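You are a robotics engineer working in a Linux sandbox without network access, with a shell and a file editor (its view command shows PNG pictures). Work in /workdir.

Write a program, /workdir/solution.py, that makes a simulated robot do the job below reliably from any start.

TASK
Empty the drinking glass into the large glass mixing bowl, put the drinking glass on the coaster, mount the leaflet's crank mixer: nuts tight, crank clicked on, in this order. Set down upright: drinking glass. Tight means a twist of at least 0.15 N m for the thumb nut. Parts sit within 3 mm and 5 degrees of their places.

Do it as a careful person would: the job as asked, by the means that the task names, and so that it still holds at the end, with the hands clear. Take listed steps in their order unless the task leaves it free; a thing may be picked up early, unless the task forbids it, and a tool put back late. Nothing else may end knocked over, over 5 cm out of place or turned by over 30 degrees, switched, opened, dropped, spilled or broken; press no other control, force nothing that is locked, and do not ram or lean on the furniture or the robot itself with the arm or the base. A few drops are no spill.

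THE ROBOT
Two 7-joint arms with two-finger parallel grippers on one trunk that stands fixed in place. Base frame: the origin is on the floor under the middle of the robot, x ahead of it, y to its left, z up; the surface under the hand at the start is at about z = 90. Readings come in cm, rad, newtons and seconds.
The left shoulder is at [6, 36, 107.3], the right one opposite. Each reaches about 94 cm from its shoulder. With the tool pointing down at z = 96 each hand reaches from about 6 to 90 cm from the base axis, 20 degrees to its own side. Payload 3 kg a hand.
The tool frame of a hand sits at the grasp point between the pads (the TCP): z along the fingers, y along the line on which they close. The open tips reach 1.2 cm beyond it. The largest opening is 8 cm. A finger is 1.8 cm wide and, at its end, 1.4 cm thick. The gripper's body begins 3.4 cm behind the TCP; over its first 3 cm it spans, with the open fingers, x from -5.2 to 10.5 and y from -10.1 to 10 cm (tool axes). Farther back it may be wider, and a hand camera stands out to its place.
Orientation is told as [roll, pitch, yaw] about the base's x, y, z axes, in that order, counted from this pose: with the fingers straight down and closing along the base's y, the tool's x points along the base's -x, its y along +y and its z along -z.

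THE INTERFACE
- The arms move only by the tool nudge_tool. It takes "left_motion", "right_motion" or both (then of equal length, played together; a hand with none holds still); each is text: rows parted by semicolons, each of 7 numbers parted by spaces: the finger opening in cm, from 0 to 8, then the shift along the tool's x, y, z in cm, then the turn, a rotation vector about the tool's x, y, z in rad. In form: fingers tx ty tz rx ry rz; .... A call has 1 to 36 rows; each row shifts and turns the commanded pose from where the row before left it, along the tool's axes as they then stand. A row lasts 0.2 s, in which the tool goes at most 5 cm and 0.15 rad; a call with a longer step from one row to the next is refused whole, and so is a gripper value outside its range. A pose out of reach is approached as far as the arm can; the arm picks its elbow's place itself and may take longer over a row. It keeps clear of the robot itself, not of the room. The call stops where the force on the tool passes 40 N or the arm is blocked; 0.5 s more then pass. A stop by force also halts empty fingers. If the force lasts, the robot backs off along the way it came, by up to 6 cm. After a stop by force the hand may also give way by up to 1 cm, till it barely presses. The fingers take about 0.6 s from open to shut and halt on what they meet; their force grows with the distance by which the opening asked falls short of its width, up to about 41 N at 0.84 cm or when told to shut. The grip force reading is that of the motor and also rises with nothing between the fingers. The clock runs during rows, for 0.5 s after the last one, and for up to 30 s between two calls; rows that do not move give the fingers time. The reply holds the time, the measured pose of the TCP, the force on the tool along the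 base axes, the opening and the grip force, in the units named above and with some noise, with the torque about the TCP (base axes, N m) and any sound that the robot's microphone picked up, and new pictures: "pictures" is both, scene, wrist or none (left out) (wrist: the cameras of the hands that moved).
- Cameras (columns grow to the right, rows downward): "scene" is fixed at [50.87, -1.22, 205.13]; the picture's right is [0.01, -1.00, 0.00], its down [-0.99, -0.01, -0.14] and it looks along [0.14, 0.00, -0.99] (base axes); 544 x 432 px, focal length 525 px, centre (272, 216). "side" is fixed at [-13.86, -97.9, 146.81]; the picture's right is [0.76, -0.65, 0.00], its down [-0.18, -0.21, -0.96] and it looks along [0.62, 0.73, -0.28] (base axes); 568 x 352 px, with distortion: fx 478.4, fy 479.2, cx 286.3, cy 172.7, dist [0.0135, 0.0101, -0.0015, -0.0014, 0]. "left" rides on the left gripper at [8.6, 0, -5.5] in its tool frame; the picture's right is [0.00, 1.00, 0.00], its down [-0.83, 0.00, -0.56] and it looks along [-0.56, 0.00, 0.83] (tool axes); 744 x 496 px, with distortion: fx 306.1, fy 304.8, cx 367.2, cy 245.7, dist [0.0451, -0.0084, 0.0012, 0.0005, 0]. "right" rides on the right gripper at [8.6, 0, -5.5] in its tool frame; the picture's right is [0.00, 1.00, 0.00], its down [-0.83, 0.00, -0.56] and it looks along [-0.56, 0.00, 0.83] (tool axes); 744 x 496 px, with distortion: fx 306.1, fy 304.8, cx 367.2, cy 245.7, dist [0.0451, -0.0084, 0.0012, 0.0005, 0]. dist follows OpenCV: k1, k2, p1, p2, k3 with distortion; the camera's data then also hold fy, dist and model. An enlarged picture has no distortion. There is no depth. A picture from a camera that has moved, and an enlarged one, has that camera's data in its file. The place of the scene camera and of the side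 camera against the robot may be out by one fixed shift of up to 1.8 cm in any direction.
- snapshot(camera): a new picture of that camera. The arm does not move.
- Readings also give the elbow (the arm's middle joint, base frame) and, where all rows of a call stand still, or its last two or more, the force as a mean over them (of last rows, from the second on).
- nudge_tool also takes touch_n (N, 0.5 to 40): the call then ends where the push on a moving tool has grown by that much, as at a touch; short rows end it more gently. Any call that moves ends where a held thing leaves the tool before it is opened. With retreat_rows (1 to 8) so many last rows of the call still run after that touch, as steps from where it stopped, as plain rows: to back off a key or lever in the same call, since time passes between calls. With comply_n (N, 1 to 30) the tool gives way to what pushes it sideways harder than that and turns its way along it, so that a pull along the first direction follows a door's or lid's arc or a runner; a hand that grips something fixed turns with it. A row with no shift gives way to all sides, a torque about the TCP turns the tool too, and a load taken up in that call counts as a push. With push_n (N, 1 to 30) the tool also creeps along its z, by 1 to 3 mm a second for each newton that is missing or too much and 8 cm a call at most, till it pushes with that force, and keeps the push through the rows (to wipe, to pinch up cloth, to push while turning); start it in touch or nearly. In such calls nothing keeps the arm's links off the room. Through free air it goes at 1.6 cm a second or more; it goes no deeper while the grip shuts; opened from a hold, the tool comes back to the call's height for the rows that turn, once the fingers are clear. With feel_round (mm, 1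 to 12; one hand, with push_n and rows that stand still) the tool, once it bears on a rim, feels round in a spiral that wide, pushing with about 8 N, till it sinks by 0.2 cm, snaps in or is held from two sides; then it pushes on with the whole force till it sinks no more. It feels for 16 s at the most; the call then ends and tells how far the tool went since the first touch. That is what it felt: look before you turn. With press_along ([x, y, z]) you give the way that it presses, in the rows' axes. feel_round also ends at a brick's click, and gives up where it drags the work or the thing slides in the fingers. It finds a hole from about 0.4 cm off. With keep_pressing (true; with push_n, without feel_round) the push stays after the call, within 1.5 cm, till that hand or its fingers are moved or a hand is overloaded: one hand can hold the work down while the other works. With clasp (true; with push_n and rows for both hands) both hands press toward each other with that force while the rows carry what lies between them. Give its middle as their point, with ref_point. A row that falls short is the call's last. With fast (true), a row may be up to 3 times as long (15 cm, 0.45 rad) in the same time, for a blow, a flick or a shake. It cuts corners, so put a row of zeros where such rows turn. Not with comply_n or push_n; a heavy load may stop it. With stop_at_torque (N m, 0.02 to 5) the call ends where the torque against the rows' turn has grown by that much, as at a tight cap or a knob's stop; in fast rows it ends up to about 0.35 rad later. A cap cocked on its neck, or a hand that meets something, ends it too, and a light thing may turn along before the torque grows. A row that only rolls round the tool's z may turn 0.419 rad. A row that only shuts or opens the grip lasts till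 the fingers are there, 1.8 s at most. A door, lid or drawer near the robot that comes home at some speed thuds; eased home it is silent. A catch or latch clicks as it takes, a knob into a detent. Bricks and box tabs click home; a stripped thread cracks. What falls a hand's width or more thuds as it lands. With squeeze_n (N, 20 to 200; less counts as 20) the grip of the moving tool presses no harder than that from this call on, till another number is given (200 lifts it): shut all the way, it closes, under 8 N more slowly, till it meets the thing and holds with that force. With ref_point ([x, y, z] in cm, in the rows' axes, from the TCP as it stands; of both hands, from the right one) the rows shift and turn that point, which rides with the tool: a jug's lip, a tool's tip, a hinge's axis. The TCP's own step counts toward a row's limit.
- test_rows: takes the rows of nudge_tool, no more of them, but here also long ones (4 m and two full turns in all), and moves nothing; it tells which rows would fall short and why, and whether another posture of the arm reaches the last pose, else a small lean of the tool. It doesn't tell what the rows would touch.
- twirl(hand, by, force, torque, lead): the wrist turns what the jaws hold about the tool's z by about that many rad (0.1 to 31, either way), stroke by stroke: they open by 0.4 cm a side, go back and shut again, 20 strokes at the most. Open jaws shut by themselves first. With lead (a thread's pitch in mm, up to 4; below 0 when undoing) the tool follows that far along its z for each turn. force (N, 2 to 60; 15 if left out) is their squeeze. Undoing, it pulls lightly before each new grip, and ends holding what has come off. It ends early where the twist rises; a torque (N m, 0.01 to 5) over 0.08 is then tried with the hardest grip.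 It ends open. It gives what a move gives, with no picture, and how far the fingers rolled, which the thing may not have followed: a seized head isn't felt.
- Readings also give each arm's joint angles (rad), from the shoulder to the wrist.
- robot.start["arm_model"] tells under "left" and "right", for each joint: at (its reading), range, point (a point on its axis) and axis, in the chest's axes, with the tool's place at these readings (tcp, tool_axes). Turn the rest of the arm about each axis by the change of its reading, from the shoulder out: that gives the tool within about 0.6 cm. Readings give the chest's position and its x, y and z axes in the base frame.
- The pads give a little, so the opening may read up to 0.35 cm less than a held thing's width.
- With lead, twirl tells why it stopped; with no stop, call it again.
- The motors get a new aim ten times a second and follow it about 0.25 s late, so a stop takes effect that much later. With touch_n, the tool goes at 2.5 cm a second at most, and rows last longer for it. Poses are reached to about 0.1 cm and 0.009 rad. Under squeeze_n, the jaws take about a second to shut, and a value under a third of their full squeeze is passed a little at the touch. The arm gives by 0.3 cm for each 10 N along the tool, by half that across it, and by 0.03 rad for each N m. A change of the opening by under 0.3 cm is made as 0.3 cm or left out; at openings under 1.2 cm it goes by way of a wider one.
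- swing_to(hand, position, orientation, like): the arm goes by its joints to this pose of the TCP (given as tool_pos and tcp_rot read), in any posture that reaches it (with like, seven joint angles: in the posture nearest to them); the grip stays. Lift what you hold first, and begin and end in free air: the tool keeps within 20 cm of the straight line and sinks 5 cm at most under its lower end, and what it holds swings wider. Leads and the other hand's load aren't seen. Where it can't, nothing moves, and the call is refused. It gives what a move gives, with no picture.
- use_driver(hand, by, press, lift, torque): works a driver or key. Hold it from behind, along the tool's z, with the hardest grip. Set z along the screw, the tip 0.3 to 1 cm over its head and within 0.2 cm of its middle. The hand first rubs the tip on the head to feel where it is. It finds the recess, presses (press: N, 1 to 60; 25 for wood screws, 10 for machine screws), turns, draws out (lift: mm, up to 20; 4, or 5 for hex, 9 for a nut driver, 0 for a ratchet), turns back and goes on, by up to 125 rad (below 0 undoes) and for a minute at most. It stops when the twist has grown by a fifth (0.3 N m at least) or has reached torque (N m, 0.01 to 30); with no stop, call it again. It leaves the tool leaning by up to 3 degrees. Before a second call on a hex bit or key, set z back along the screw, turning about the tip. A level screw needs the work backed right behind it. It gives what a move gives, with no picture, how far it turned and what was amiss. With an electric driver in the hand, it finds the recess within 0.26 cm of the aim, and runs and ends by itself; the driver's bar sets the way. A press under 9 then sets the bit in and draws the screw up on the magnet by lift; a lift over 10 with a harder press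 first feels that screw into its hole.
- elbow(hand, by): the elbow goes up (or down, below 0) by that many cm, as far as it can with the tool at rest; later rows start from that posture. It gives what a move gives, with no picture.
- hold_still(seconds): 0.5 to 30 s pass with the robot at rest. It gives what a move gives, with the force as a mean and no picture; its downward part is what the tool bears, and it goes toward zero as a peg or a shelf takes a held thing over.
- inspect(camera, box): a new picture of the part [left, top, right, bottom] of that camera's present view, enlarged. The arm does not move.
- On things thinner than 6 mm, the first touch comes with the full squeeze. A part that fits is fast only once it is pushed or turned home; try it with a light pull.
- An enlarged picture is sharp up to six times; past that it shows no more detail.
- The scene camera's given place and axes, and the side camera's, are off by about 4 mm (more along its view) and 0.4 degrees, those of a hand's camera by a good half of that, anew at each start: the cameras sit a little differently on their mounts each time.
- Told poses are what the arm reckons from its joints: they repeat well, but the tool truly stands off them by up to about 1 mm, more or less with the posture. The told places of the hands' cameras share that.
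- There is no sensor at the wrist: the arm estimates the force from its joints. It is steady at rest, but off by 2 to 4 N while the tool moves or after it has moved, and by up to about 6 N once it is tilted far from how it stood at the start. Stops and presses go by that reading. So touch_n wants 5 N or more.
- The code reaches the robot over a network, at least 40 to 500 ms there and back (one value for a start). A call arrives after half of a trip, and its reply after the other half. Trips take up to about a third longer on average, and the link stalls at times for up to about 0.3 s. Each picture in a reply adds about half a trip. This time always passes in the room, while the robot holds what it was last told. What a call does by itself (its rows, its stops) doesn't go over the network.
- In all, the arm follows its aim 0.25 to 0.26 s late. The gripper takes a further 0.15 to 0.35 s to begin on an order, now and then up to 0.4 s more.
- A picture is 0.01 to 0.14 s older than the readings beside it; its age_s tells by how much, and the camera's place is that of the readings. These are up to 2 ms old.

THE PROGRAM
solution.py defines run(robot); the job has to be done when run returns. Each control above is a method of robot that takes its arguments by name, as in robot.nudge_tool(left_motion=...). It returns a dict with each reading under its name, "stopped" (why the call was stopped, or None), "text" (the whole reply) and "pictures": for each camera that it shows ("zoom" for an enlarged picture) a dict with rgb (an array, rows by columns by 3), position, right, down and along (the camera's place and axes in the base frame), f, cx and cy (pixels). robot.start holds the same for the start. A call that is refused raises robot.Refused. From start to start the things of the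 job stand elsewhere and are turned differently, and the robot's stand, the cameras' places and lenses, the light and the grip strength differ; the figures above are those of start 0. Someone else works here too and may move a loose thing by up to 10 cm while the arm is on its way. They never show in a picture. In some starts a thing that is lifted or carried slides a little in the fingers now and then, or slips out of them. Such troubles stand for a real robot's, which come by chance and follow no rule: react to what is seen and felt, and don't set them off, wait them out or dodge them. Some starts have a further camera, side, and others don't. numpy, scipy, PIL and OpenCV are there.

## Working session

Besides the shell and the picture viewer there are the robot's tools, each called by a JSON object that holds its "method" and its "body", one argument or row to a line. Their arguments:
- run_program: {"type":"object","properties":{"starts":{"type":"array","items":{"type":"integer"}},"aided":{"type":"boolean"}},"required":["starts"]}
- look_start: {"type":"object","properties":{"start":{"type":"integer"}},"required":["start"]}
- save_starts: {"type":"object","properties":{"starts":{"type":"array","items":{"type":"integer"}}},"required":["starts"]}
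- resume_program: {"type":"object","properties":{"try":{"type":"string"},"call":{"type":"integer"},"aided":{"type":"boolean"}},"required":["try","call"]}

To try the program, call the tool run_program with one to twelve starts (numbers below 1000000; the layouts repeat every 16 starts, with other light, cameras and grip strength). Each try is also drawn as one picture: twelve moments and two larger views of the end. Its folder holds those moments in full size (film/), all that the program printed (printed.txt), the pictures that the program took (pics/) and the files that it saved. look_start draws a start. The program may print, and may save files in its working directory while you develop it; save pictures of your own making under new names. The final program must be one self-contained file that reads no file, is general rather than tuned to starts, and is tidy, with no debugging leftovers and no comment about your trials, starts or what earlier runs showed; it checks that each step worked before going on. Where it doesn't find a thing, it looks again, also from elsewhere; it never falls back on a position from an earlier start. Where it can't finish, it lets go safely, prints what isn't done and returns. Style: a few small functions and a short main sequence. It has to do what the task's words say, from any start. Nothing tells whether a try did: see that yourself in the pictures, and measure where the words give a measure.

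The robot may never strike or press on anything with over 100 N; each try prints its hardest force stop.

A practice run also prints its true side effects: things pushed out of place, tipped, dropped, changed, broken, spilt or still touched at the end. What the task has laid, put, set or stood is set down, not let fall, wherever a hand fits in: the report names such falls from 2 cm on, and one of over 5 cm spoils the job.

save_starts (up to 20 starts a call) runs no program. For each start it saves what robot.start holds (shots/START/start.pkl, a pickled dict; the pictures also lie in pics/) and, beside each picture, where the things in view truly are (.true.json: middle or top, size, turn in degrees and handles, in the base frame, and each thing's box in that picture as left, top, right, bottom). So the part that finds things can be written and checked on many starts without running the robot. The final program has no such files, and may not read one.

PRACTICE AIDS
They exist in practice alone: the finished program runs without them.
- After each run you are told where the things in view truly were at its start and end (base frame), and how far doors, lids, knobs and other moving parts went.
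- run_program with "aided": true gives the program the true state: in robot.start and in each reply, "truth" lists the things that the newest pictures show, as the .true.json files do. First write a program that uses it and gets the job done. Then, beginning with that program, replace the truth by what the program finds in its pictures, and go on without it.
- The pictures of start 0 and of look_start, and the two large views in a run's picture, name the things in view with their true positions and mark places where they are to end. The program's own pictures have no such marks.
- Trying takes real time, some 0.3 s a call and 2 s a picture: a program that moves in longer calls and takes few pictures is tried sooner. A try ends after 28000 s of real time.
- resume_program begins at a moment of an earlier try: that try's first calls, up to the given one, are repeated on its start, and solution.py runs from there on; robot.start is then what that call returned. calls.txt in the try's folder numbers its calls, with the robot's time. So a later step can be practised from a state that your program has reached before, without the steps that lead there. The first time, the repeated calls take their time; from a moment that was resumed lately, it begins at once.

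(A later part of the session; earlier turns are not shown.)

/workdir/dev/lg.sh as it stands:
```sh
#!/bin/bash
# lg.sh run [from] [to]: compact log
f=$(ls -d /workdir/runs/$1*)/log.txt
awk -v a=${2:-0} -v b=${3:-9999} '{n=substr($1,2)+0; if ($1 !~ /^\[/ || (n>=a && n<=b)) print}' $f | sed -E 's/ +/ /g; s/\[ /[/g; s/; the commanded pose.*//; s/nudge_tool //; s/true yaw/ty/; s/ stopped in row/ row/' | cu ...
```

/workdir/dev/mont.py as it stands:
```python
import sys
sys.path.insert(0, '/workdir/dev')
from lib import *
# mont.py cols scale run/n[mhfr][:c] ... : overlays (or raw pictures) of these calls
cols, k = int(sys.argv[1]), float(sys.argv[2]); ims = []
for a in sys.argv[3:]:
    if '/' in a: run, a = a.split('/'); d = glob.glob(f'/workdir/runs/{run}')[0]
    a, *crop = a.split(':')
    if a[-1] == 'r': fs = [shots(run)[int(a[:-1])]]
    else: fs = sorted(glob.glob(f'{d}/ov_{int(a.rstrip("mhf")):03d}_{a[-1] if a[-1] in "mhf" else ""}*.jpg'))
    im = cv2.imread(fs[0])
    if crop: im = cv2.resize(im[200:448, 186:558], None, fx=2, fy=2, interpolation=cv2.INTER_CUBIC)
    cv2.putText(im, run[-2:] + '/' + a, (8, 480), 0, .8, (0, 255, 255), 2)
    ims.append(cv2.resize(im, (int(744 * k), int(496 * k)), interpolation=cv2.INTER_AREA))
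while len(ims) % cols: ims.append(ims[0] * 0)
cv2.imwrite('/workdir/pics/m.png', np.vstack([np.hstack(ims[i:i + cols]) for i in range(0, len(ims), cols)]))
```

View /workdir/runs/019_start0/film.png

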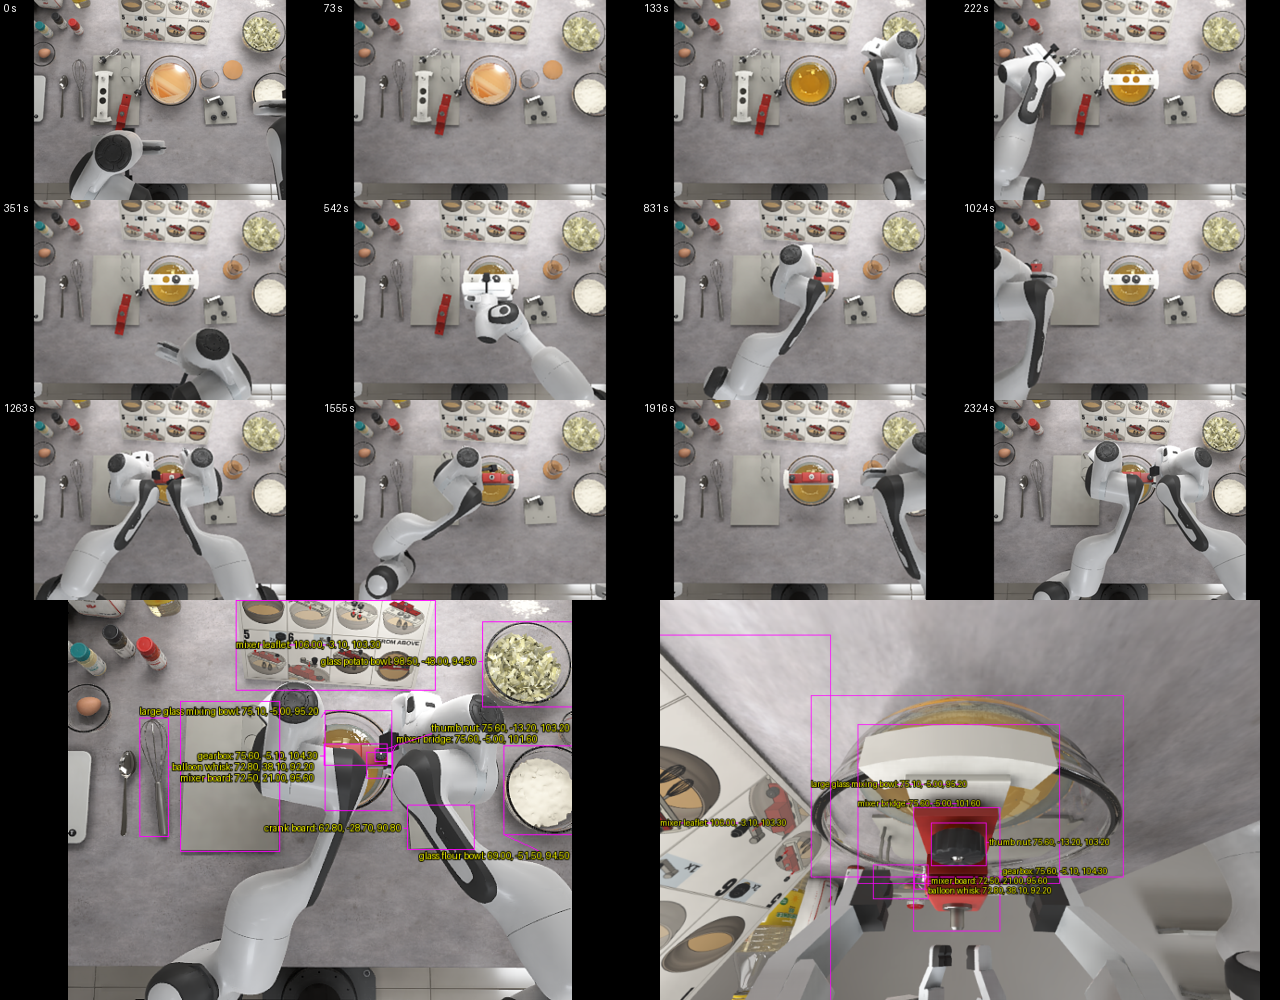

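```bash
cd /workdir; W=200 dev/lg.sh 019_start0 0 340 | grep -v survey
```

```text
[0] ==== step 0 pour clock 0 real 0
[31] planned in 0 s
[31] approach glass right w 7.8 use 2 [75.51 -22.28 98. ] lean 0 yaw -30 None
[34] meas glass [0.76] n1 moved 0.14 at [75.6 -22.19 95.35] yaw -0.0 tilt 0.0 ERR [0.2 -0.09 -0.05] ty -91.0 tilt 0
[37] meas glass [0.78] n2 moved 0.01 at [75.59 -22.19 95.36] yaw -0.0 tilt 0.1 ERR [0.19 -0.09 -0.04] ty -92.0 tilt 0
[38] at [75.53 -22.13 98. ] lean 0 yaw -30 q [0.21 0.58 -0.02 1.47 0.01 1.09 0.71]
[40] meas glass [0.67] n1 moved 0.02 at [75.61 -22.19 95.37] yaw -0.0 tilt 0.1 ERR [0.21 -0.09 -0.03] ty -92.0 tilt 0
[40] closed 7.7 40.9
[42] held glass [0.69, 0.71, 0.72] 0.72 slid 0.02 w 7.7 at [75.69 -22.22 108.55] yaw -0.0 tilt 0.1 ERR [0.19 -0.12 -0.05] ty -92.0 tilt 0
[44] held glass [0.53, 0.59, 0.6] 0.6 slid 0.06 w 7.7 at [70.55 -10.81 108.05] yaw 173.9 tilt 0.2 ERR [-0.05 0.09 -0.15] ty 82.0 tilt 0
[44] meas bowl [0.29] n1 moved 0.09 at [75.04 -5.06 95.15] yaw -0.1 tilt 0.0 ERR [0.04 -0.06 -0.05] ty -90.0 tilt 0
[48] ==== step 1 mount glass clock 125.5 real 212
[50] lower glass on coaster [82.52 -35.74 98.69] lean 0 yaw 149
[52] held glass [0.48, 0.53, 0.59] 0.59 slid 0.15 w 7.68 at [82.47 -35.84 97.95] yaw 179.6 tilt 0.6 ERR [-0.03 -0.04 -0.05] ty 88.0 tilt 1
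[52] meas coaster [0.55] n1 moved 0.22 at [82.65 -35.72 90.27] yaw -0.5 tilt 0.0 ERR [0.15 -0.22 -0.03] ty -105.0 tilt 0
[56] right {'touch_n': 6} [82.75, -35.66, 98.61] F [-1.4, -0.1, 0.4] op 7.68 ["stopped in row 13 (right hand): TOUCH
[57] held glass [0.61, 0.61, 0.61] 0.61 slid 0.00 w 7.68 at [82.73 -35.72 95.95] yaw 179.5 tilt 0.2 ERR [0.03 -0.12 -0.05] ty 88.0 tilt 1
[57] lowered True off [0.06 0.01 -0.03] dist 0.10 q [-0.17 0.85 0.31 1.03 -0.24 1.29 -2.51]
[60] meas glass [0.69] n1 moved 0.05 at [82.61 -35.71 95.95] yaw 179.5 tilt 0.0 ERR [0.01 -0.11 -0.05] ty 88.0 tilt 0
[60] put -> True
[60] ==== step 2 mount bridge clock 144.3 real 253
[65] meas bowl [0.93] n1 moved 0.33 at [75.07 -5.08 94.83] yaw -0.1 tilt 0.0 ERR [0.07 -0.08 -0.37] ty -90.0 tilt 0
[68] planned in 0 s
[68] approach bridge left w 4.8 use 2 [63.93 26.45 93. ] lean 0 yaw 0 None
[71] meas bridge [0.76] n1 moved 0.08 at [68.97 26.45 93.35] yaw -0.0 tilt 0.0 ERR [-0.03 -0.05 0.05] ty 0.0 tilt 0
[74] meas bridge [0.79] n2 moved 0.01 at [68.97 26.45 93.34] yaw -0.1 tilt 0.1 ERR [-0.03 -0.05 0.04] ty 0.0 tilt 0
[75] at [63.89 26.46 92.99] lean 0 yaw -0 q [0.45 0.3 -0.3 2.07 0.13 0.79 0.08]
[77] meas bridge [0.79] n1 moved 0.06 at [68.92 26.48 93.36] yaw -0.1 tilt 0.1 ERR [-0.08 -0.02 0.06] ty 0.0 tilt 0
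[77] closed 4.77 41.3
[79] held bridge [0.7, 0.7, 0.71] 0.71 slid 0.02 w 4.77 at [69. 26.54 105.68] yaw -0.1 tilt 0.1 ERR [-0. 0.04 -0.02] ty 0.0 tilt 0
[81] lower bridge on bowl [75.05 -0.04 100.99] lean 0 yaw -90
[83] held bridge [0.75, 0.76, 0.77] 0.77 slid 0.05 w 4.77 at [75.02 -5.12 104.24] yaw -90.3 tilt 0.2 ERR [0.02 0.08 0.04] ty -90.0 tilt 0
[83] meas bowl [0.35] n1 moved 0.32 at [75.07 -5.08 94.83] yaw -0.1 tilt 0.0 ERR [0.07 -0.08 -0.37] ty -90.0 tilt 0
[87] left {'touch_n': 6} [75.08, -0.04, 101.41] F [-2.5, -0.6, -0.1] op 4.77 ["stopped in row 21 (left hand): TOUCH
[88] held bridge [0.78, 0.78, 0.79] 0.79 slid 0.05 w 4.77 at [75.06 -5.06 101.72] yaw -89.9 tilt 0.1 ERR [-0.04 0.04 0.02] ty -90.0 tilt 0
[88] lowered True off [-0.01 0.01 0.39] dist 0.40 q [0.47 0.89 0.02 0.85 -0.01 1.39 -1.08]
[91] meas bridge [0.46] n1 moved 0.38 at [75.12 -5.43 101.4 ] yaw -90.1 tilt 0.1 ERR [0.02 -0.33 -0.3 ] ty -90.0 tilt 0
[91] put -> True
[91] ==== step 3 mount beater clock 204.0 real 293
[94] planned in 2 s
[94] approach beater left w 1.4 use 2 [85.25 28.82 93.15] lean 41 yaw 130 None
[97] meas beater [0.56] n1 moved 0.16 at [88.86 24.39 92.05] yaw 130.1 tilt 81.6 ERR [0.06 0.09 0.05] ty -138.0 tilt 81
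[100] meas beater [0.59] n2 moved 0.05 at [88.85 24.4 92.04] yaw 130.2 tilt 81.9 ERR [0.05 0.1 0.04] ty -138.0 tilt 81
[101] at [85.19 28.86 92.97] lean 42 yaw 130 q [0.06 0.76 -0.03 1.44 1. 0.66 1.57]
[103] meas beater [0.61] n1 moved 0.22 at [88.86 24.42 91.98] yaw 130.0 tilt 80.8 ERR [-0.04 0.02 -0.02] ty -139.0 tilt 81
[103] closed 1.25 41.2
[105] held beater [0.66, 0.67, 0.68] 0.68 slid 0.01 w 1.25 at [88.82 24.35 107.94] yaw 130.5 tilt 80.8 ERR [-0.08 0.05 -0.06] ty -139.0 tilt 81
[107] lower beater on bridge [75.01 -7.51 103.14] lean 39 yaw 31
[109] held beater [0.57, 0.65, 0.67] 0.67 slid 0.08 w 1.25 at [75.09 -7.57 107.79] yaw 29.6 tilt 0.3 ERR [0.09 0.03 0.09] ty 134.0 tilt 1
[109] meas bridge [0.53] n1 moved 0.44 at [75.3 -5.08 101.46] yaw -89.9 tilt 0.1 ERR [0.2 0.02 -0.24] ty -90.0 tilt 0
[111] held beater [0.63, 0.64, 0.66] 0.66 slid 0.01 w 1.25 at [75.33 -7.19 107.96] yaw 30.5 tilt 0.3 ERR [0.13 0.01 0.16] ty 135.0 tilt 1
[111] meas bridge [0.71] n2 moved 0.26 at [75.2 -5.07 101.65] yaw -89.7 tilt 0.2 ERR [0.1 0.03 -0.05] ty -90.0 tilt 0
[117] held beater [0.65, 0.65, 0.68] 0.68 slid 0.01 w 1.25 at [75.2 -7.18 99.91] yaw 30.1 tilt 0.2 ERR [0.1 0.02 0.11] ty 134.0 tilt 1
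[117] meas bridge [0.8] n1 moved 0.12 at [75.18 -5.14 101.72] yaw -89.5 tilt 0.2 ERR [0.08 -0.04 0.02] ty -90.0 tilt 0
[121] left {'touch_n': 6} [75.14, -7.25, 103.58] F [-1.2, 0.1, 1.2] op 1.25 ["stopped in row 17 (left hand): TOUCH
[122] held beater [0.56, 0.56, 0.59] 0.59 slid 0.00 w 1.25 at [75.25 -7.29 97.66] yaw 30.5 tilt 0.2 ERR [0.15 0.01 0.06] ty 135.0 tilt 1
[122] lowered True off [0.04 0. 0.04] dist 0.06 q [0.85 0.83 -0.31 1.09 -0.48 1.02 1.42]
[125] meas beater [0.54] n1 moved 0.17 at [75.28 -7.21 97.6 ] yaw 30.5 tilt 0.7 ERR [0.18 0.09 0.1 ] ty 134.0 tilt 0
[125] put -> True
[125] ==== step 4 mount beater clock 268.2 real 386
[129] planned in 4 s
[129] approach beater left w 1.4 use 1 [68.92 10.74 93.41] lean 25 yaw 154 None
[132] meas beater [0.55] n1 moved 0.43 at [73.94 8.81 91.95] yaw 159.8 tilt 80.4 ERR [-0.06 0.11 -0.05] ty 105.0 tilt 80
[135] meas beater [0.39] n2 moved 0.08 at [73.93 8.8 91.9 ] yaw 159.8 tilt 80.7 ERR [0.13 0.8 -0.1 ] ty 93.0 tilt 81
[136] at [68.94 10.85 93.32] lean 24 yaw 154 q [2.33 -1.32 -1.69 1.86 -1.36 0.97 -2.63]
[138] TROUBLE in measure the beater is not where it was [0.25]
[138] PRINT the beater is not where it was
[138] LETGO
[159] swing left
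[175] planned in 3 s
[175] approach beater right w 1.4 use 1 [68.58 10.64 93.14] lean 50 yaw 157 None
[178] TROUBLE in measure the beater is not where it was [0.23]
[178] PRINT the beater is not where it was
[178] LETGO
[212] planned in 2 s
[212] approach beater left w 3.7 use 1 [70.35 9.77 92.84] lean 38 yaw 139 None
[215] meas beater [0.53] n1 moved 0.37 at [73.66 7.73 92.25] yaw 148.5 tilt 84.2 ERR [-0.04 0.03 0.25] ty 88.0 tilt 81
[218] meas beater [0.62] n2 moved 0.67 at [73.63 7.79 91.93] yaw 148.2 tilt 80.7 ERR [-0.07 0.09 -0.07] ty 88.0 tilt 81
[219] at [70.32 9.96 92.73] lean 33 yaw 139 q [1.04 0.6 -0.7 1.9 1.33 0.52 1.82]
[221] meas beater [0.54] n1 moved 0.12 at [73.66 7.89 91.98] yaw 148.2 tilt 81.2 ERR [-0.04 0.09 -0.02] ty 89.0 tilt 81
[221] closed 3.53 41.4
[223] held beater [0.6, 0.61, 0.62] 0.62 slid 0.03 w 3.53 at [73.7 10.74 108.17] yaw 148.0 tilt 81.1 ERR [-0.1 0.14 -0.03] ty 88.0 tilt 81
[226] lower beater on table [41.01 3.36 92.26] lean 37 yaw 111
[228] held beater [0.6, 0.6, 0.61] 0.61 slid 0.01 w 3.53 at [43.07 -0.11 93.72] yaw 119.8 tilt 84.7 ERR [-0.03 0.09 -0.18] ty 50.0 tilt 84
[233] held beater [0.6, 0.6, 0.6] 0.6 slid 0.00 w 3.55 at [43.02 -0.05 91.55] yaw 119.2 tilt 85.0 ERR [-0.08 0.15 -0.15] ty 48.0 tilt 85
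[233] lowered True off [-0.02 0.01 -0.2 ] dist 0.21 q [2.37 0.82 -1.61 2.62 1.9 0.97 1.35]
[236] meas beater [0.55] n1 moved 0.16 at [43.07 -0.01 91.7 ] yaw 120.0 tilt 85.8 ERR [-0.03 0.19 0.1 ] ty 43.0 tilt 86
[236] put -> False
[240] swing left
[241] planned in 0 s
[241] approach beater right w 1.4 use 2 [40.32 4.81 92.38] lean 21 yaw -60 None
[244] meas beater [0.63] n1 moved 0.25 at [43.14 -0.19 91.61] yaw 120.1 tilt 86.5 ERR [0.04 0.01 0.01] ty 43.0 tilt 86
[247] meas beater [0.7] n2 moved 0.07 at [43.14 -0.21 91.59] yaw 120.1 tilt 86.1 ERR [0.04 -0.01 -0.01] ty 43.0 tilt 86
[248] at [40.43 4.56 92.25] lean 21 yaw -61 q [-1.02 -0.64 1.92 2.15 0.33 0.94 1.76]
[250] meas beater [0.75] n1 moved 0.21 at [43.18 -0.37 91.59] yaw 120.1 tilt 86.3 ERR [0.08 -0.07 -0.01] ty 41.0 tilt 87
[250] closed 1.25 40.8
[252] held beater [0.69, 0.73, 0.73] 0.73 slid 0.04 w 1.25 at [43.11 -0.27 107.87] yaw 121.0 tilt 86.4 ERR [0.11 -0.07 -0.03] ty 41.0 tilt 87
[255] lower beater on bridge [74.83 -2.97 103.29] lean 66 yaw -178
[257] held beater [0.64, 0.65, 0.69] 0.69 slid 0.01 w 1.25 at [75.11 -2.97 108.25] yaw 0.6 tilt 0.2 ERR [0.11 -0.07 -0.05] ty -15.0 tilt 0
[257] meas bridge [0.68] n1 moved 0.09 at [75.18 -5.14 101.67] yaw -89.9 tilt 0.2 ERR [0.08 -0.04 -0.03] ty -90.0 tilt 0
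[263] held beater [0.58, 0.58, 0.67] 0.67 slid 0.10 w 1.25 at [75.18 -3.08 100.02] yaw 0.4 tilt 0.4 ERR [0.08 -0.08 0.02] ty -15.0 tilt 0
[263] meas bridge [0.72] n1 moved 0.09 at [75.16 -5.18 101.62] yaw -90.0 tilt 0.2 ERR [0.06 -0.08 -0.08] ty -90.0 tilt 0
[267] right {'touch_n': 6} [74.93, -2.91, 103.15] F [-1.6, -1.6, 4.2] op 1.25 ["stopped in row 17 (right hand): TOUCH
[268] held beater [0.71, 0.71, 0.71] 0.71 slid 0.01 w 1.25 at [75.28 -3. 97.51] yaw 0.1 tilt 0.7 ERR [0.08 -0.1 0.01] ty -15.0 tilt 0
[268] lowered True off [0.08 0.01 -0.01] dist 0.16 q [0.13 0.51 0.4 1.73 -1.98 0.57 -1.09]
[271] meas beater [0.69] n1 moved 0.21 at [75.25 -3.03 97.59] yaw 0.0 tilt 1.4 ERR [0.05 -0.13 0.09] ty -15.0 tilt 0
[271] put -> True
[271] ==== step 5 mount gearbox clock 554.2 real 998
[274] planned in 0 s
[274] approach gearbox left w 4 use 2 [60.52 17.06 92.9 ] lean 15 yaw -11 None
[277] meas gearbox [0.53] n1 moved 0.41 at [60.9 17.03 93.12] yaw 169.2 tilt 0.0 ERR [0.3 -0.07 0.02] ty 169.0 tilt 0
[280] meas gearbox [0.49] n2 moved 0.12 at [60.9 17.02 93.12] yaw 168.6 tilt 0.0 ERR [0.3 -0.08 0.02] ty 169.0 tilt 0
[281] at [60.92 16.92 92.85] lean 15 yaw -12 q [0.2 0.21 0.13 2.29 -0.15 0.38 0.25]
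[283] meas gearbox [0.51] n1 moved 0.26 at [61.06 16.95 93.18] yaw 169.4 tilt 0.0 ERR [0.46 -0.05 -0.02] ty 169.0 tilt 0
[283] closed 4.05 41.3
[285] held gearbox [0.49, 0.49, 0.5] 0.5 slid 0.02 w 4.05 at [61.04 16.97 108.48] yaw 169.5 tilt 0.1 ERR [0.44 -0.13 -0.02] ty 169.0 tilt 0
[287] lower gearbox on bridge [75.12 -5.02 104.02] lean 15 yaw -91
[289] held gearbox [0.45, 0.53, 0.55] 0.55 slid 0.10 w 4.05 at [71.71 -5.1 107.58] yaw 90.1 tilt 0.2 ERR [0.01 -0.5 0.08] ty 89.0 tilt 0
[291] held gearbox [0.54, 0.55, 0.56] 0.56 slid 0.02 w 4.05 at [75.17 -5.18 107.51] yaw 90.0 tilt 0.5 ERR [-0.03 -0.48 0.11] ty 89.0 tilt 0
[291] meas bridge [0.67] n2 moved 0.03 at [75.13 -5.16 101.62] yaw -90.0 tilt 0.2 ERR [0.03 -0.06 -0.08] ty -90.0 tilt 0
[295] left {'touch_n': 6} [75.07, -4.95, 106.22] F [-2.5, -0.3, 1.5] op 4.05 ["stopped in row 5 (left hand): TOUCH
[296] held gearbox [0.53, 0.54, 0.57] 0.57 slid 0.01 w 4.05 at [75.09 -5.1 106.62] yaw 90.0 tilt 0.5 ERR [-0.01 -0.5 0.12] ty 89.0 tilt 0
[296] lowered False off [-0.02 0.06 2.27] dist 2.31 q [0.33 0.93 0.34 0.75 -0.04 1.36 -1.06]
[297] lower gearbox on bridge [75.1 -5.02 103.95] lean 15 yaw -91
[299] held gearbox [0.51, 0.52, 0.54] 0.54 slid 0.02 w 4.05 at [71.66 -5.14 107.62] yaw 89.9 tilt 0.3 ERR [0.06 -0.44 0.12] ty 89.0 tilt 0
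[301] held gearbox [0.48, 0.53, 0.56] 0.56 slid 0.08 w 4.05 at [75.05 -5.19 107.5 ] yaw 90.3 tilt 0.1 ERR [-0.05 -0.59 0.1 ] ty 90.0 tilt 0
[301] meas bridge [0.66] n2 moved 0.02 at [75.14 -5.18 101.62] yaw -90.0 tilt 0.2 ERR [0.04 -0.08 -0.08] ty -90.0 tilt 0
[305] left {'touch_n': 6} [75.06, -4.96, 106.23] F [-2.2, -0.4, 0.8] op 4.05 ["stopped in row 6 (left hand): TOUCH
[306] held gearbox [0.51, 0.55, 0.57] 0.57 slid 0.08 w 4.05 at [75.09 -5.1 106.61] yaw 90.0 tilt 0.2 ERR [-0.01 -0.5 0.11] ty 89.0 tilt 0
[306] lowered False off [-0.04 0.08 2.26] dist 2.29 q [0.34 0.94 0.34 0.73 -0.04 1.37 -1.06]
[307] lower gearbox on bridge [75.1 -5.04 103.97] lean 15 yaw -91
[309] held gearbox [0.52, 0.53, 0.54] 0.54 slid 0.01 w 4.05 at [71.69 -5.01 107.61] yaw 90.0 tilt 0.2 ERR [-0.01 -0.41 0.11] ty 89.0 tilt 0
[311] held gearbox [0.51, 0.53, 0.56] 0.56 slid 0.07 w 4.05 at [75.12 -5.18 107.54] yaw 89.9 tilt 0.3 ERR [0.02 -0.38 0.14] ty 89.0 tilt 0
[311] meas bridge [0.69] n2 moved 0.07 at [75.1 -5.15 101.62] yaw -90.1 tilt 0.2 ERR [-0. -0.05 -0.08] ty -90.0 tilt 0
[315] left {'touch_n': 6} [75.07, -5.09, 106.23] F [-0.6, 0.9, 1.5] op 4.05 ["stopped in row 7 (left hand): TOUCH
[316] held gearbox [0.53, 0.55, 0.57] 0.57 slid 0.08 w 4.05 at [75.11 -5.23 106.61] yaw 89.9 tilt 0.2 ERR [0.01 -0.43 0.11] ty 89.0 tilt 0
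[316] lowered False off [0.03 -0.08 2.26] dist 2.27 q [0.34 0.95 0.34 0.72 -0.05 1.38 -1.05]
[317] lower gearbox on bridge [75.05 -5.01 103.97] lean 15 yaw -91
[319] held gearbox [0.53, 0.53, 0.55] 0.55 slid 0.02 w 4.05 at [71.67 -5.08 107.6 ] yaw 90.4 tilt 0.3 ERR [-0.03 -0.48 0.1 ] ty 90.0 tilt 0
[321] held gearbox [0.51, 0.54, 0.56] 0.56 slid 0.06 w 4.05 at [75.09 -5.17 107.53] yaw 89.9 tilt 0.2 ERR [-0.01 -0.47 0.13] ty 89.0 tilt 0
[321] meas bridge [0.7] n2 moved 0.01 at [75.1 -5.15 101.62] yaw -90.0 tilt 0.2 ERR [0. -0.05 -0.08] ty -90.0 tilt 0
[325] left {'touch_n': 6} [75.19, -4.95, 106.24] F [-0.7, -0.1, 2.3] op 4.05 ["stopped in row 7 (left hand): TOUCH
[326] held gearbox [0.54, 0.54, 0.56] 0.56 slid 0.02 w 4.05 at [75.21 -5.1 106.6 ] yaw 89.8 tilt 0.1 ERR [0.01 -0.5 0.1 ] ty 89.0 tilt 0
[326] lowered False off [0.11 0.06 2.25] dist 2.25 q [0.34 0.95 0.34 0.71 -0.05 1.38 -1.06]
[327] lower gearbox on bridge [75.07 -5.01 103.99] lean 15 yaw -91
[329] held gearbox [0.52, 0.53, 0.55] 0.55 slid 0.02 w 4.05 at [71.61 -5.12 107.7 ] yaw 89.8 tilt 0.3 ERR [0.01 -0.52 0.1 ] ty 89.0 tilt 0
[331] held gearbox [0.54, 0.55, 0.56] 0.56 slid 0.03 w 4.05 at [75.14 -5.13 107.49] yaw 89.8 tilt 0.2 ERR [0.04 -0.53 0.09] ty 89.0 tilt 0
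[331] meas bridge [0.69] n2 moved 0.02 at [75.1 -5.17 101.62] yaw -90.0 tilt 0.2 ERR [0. -0.07 -0.08] ty -90.0 tilt 0
[335] left {'touch_n': 6} [74.89, -5.06, 106.23] F [-1.8, -0.6, 1.6] op 4.05 ["stopped in row 7 (left hand): TOUCH
[336] held gearbox [0.56, 0.56, 0.57] 0.57 slid 0.02 w 4.05 at [74.91 -5.21 106.61] yaw 89.8 tilt 0.2 ERR [0.01 -0.51 0.11] ty 89.0 tilt 0
[336] lowered False off [-0.18 -0.04 2.25] dist 2.27 q [0.33 0.93 0.35 0.75 -0.05 1.36 -1.05]
[337] TROUBLE in put the gearbox does not go home [0.56, 0.56, 0.57]
[337] PRINT the gearbox does not go home
[337] LETGO
[339] held gearbox [0.55, 0.55, 0.56] 0.56 slid 0.02 w 4.05 at [74.93 -5.22 107.49] yaw 89.8 tilt 0.2 ERR [0.03 -0.52 0.09] ty 89.0 tilt 0
 File "solution.py", line 1490, in run
 else: _run(robot)
 ~~~~^^^^^^^
 File "solution.py", line 1363, in run
 if not attempt(cell, *step):
 ~~~~~~~^^^^^^^^^^^^^
 File "solution.py", line 1479, in attempt
 _dump(cell, k); log('==== step', k, step.__name__, *details, 'clock', _S['clock'], 'real %.0f' % (time.time() - _S['t0']))
 ~~~~~^^^^^^^^^
 File "solution.py", line 1455, in _dump
 st = dict(step=k, calls=_S['calls'], things=[{**t.__dict__, 'shape': None, 'base': ix(t.base)} for t in cell.things],
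 ~~^^^^^^^^
 File "solution.py", line 1454, in <lambda>
 ix = lambda t: None if t is None else cell.things.index(t)
 ~~~~~~~~~~~~~~~~~^^^
ValueError: <<run_path>.Thing object at 0x7ffbe5871950> is not in list
```

```bash
cd /workdir; python dev/mont.py 2 1.0 019_start0/277m 283m 291h 296h
```

```text
(no output)
```

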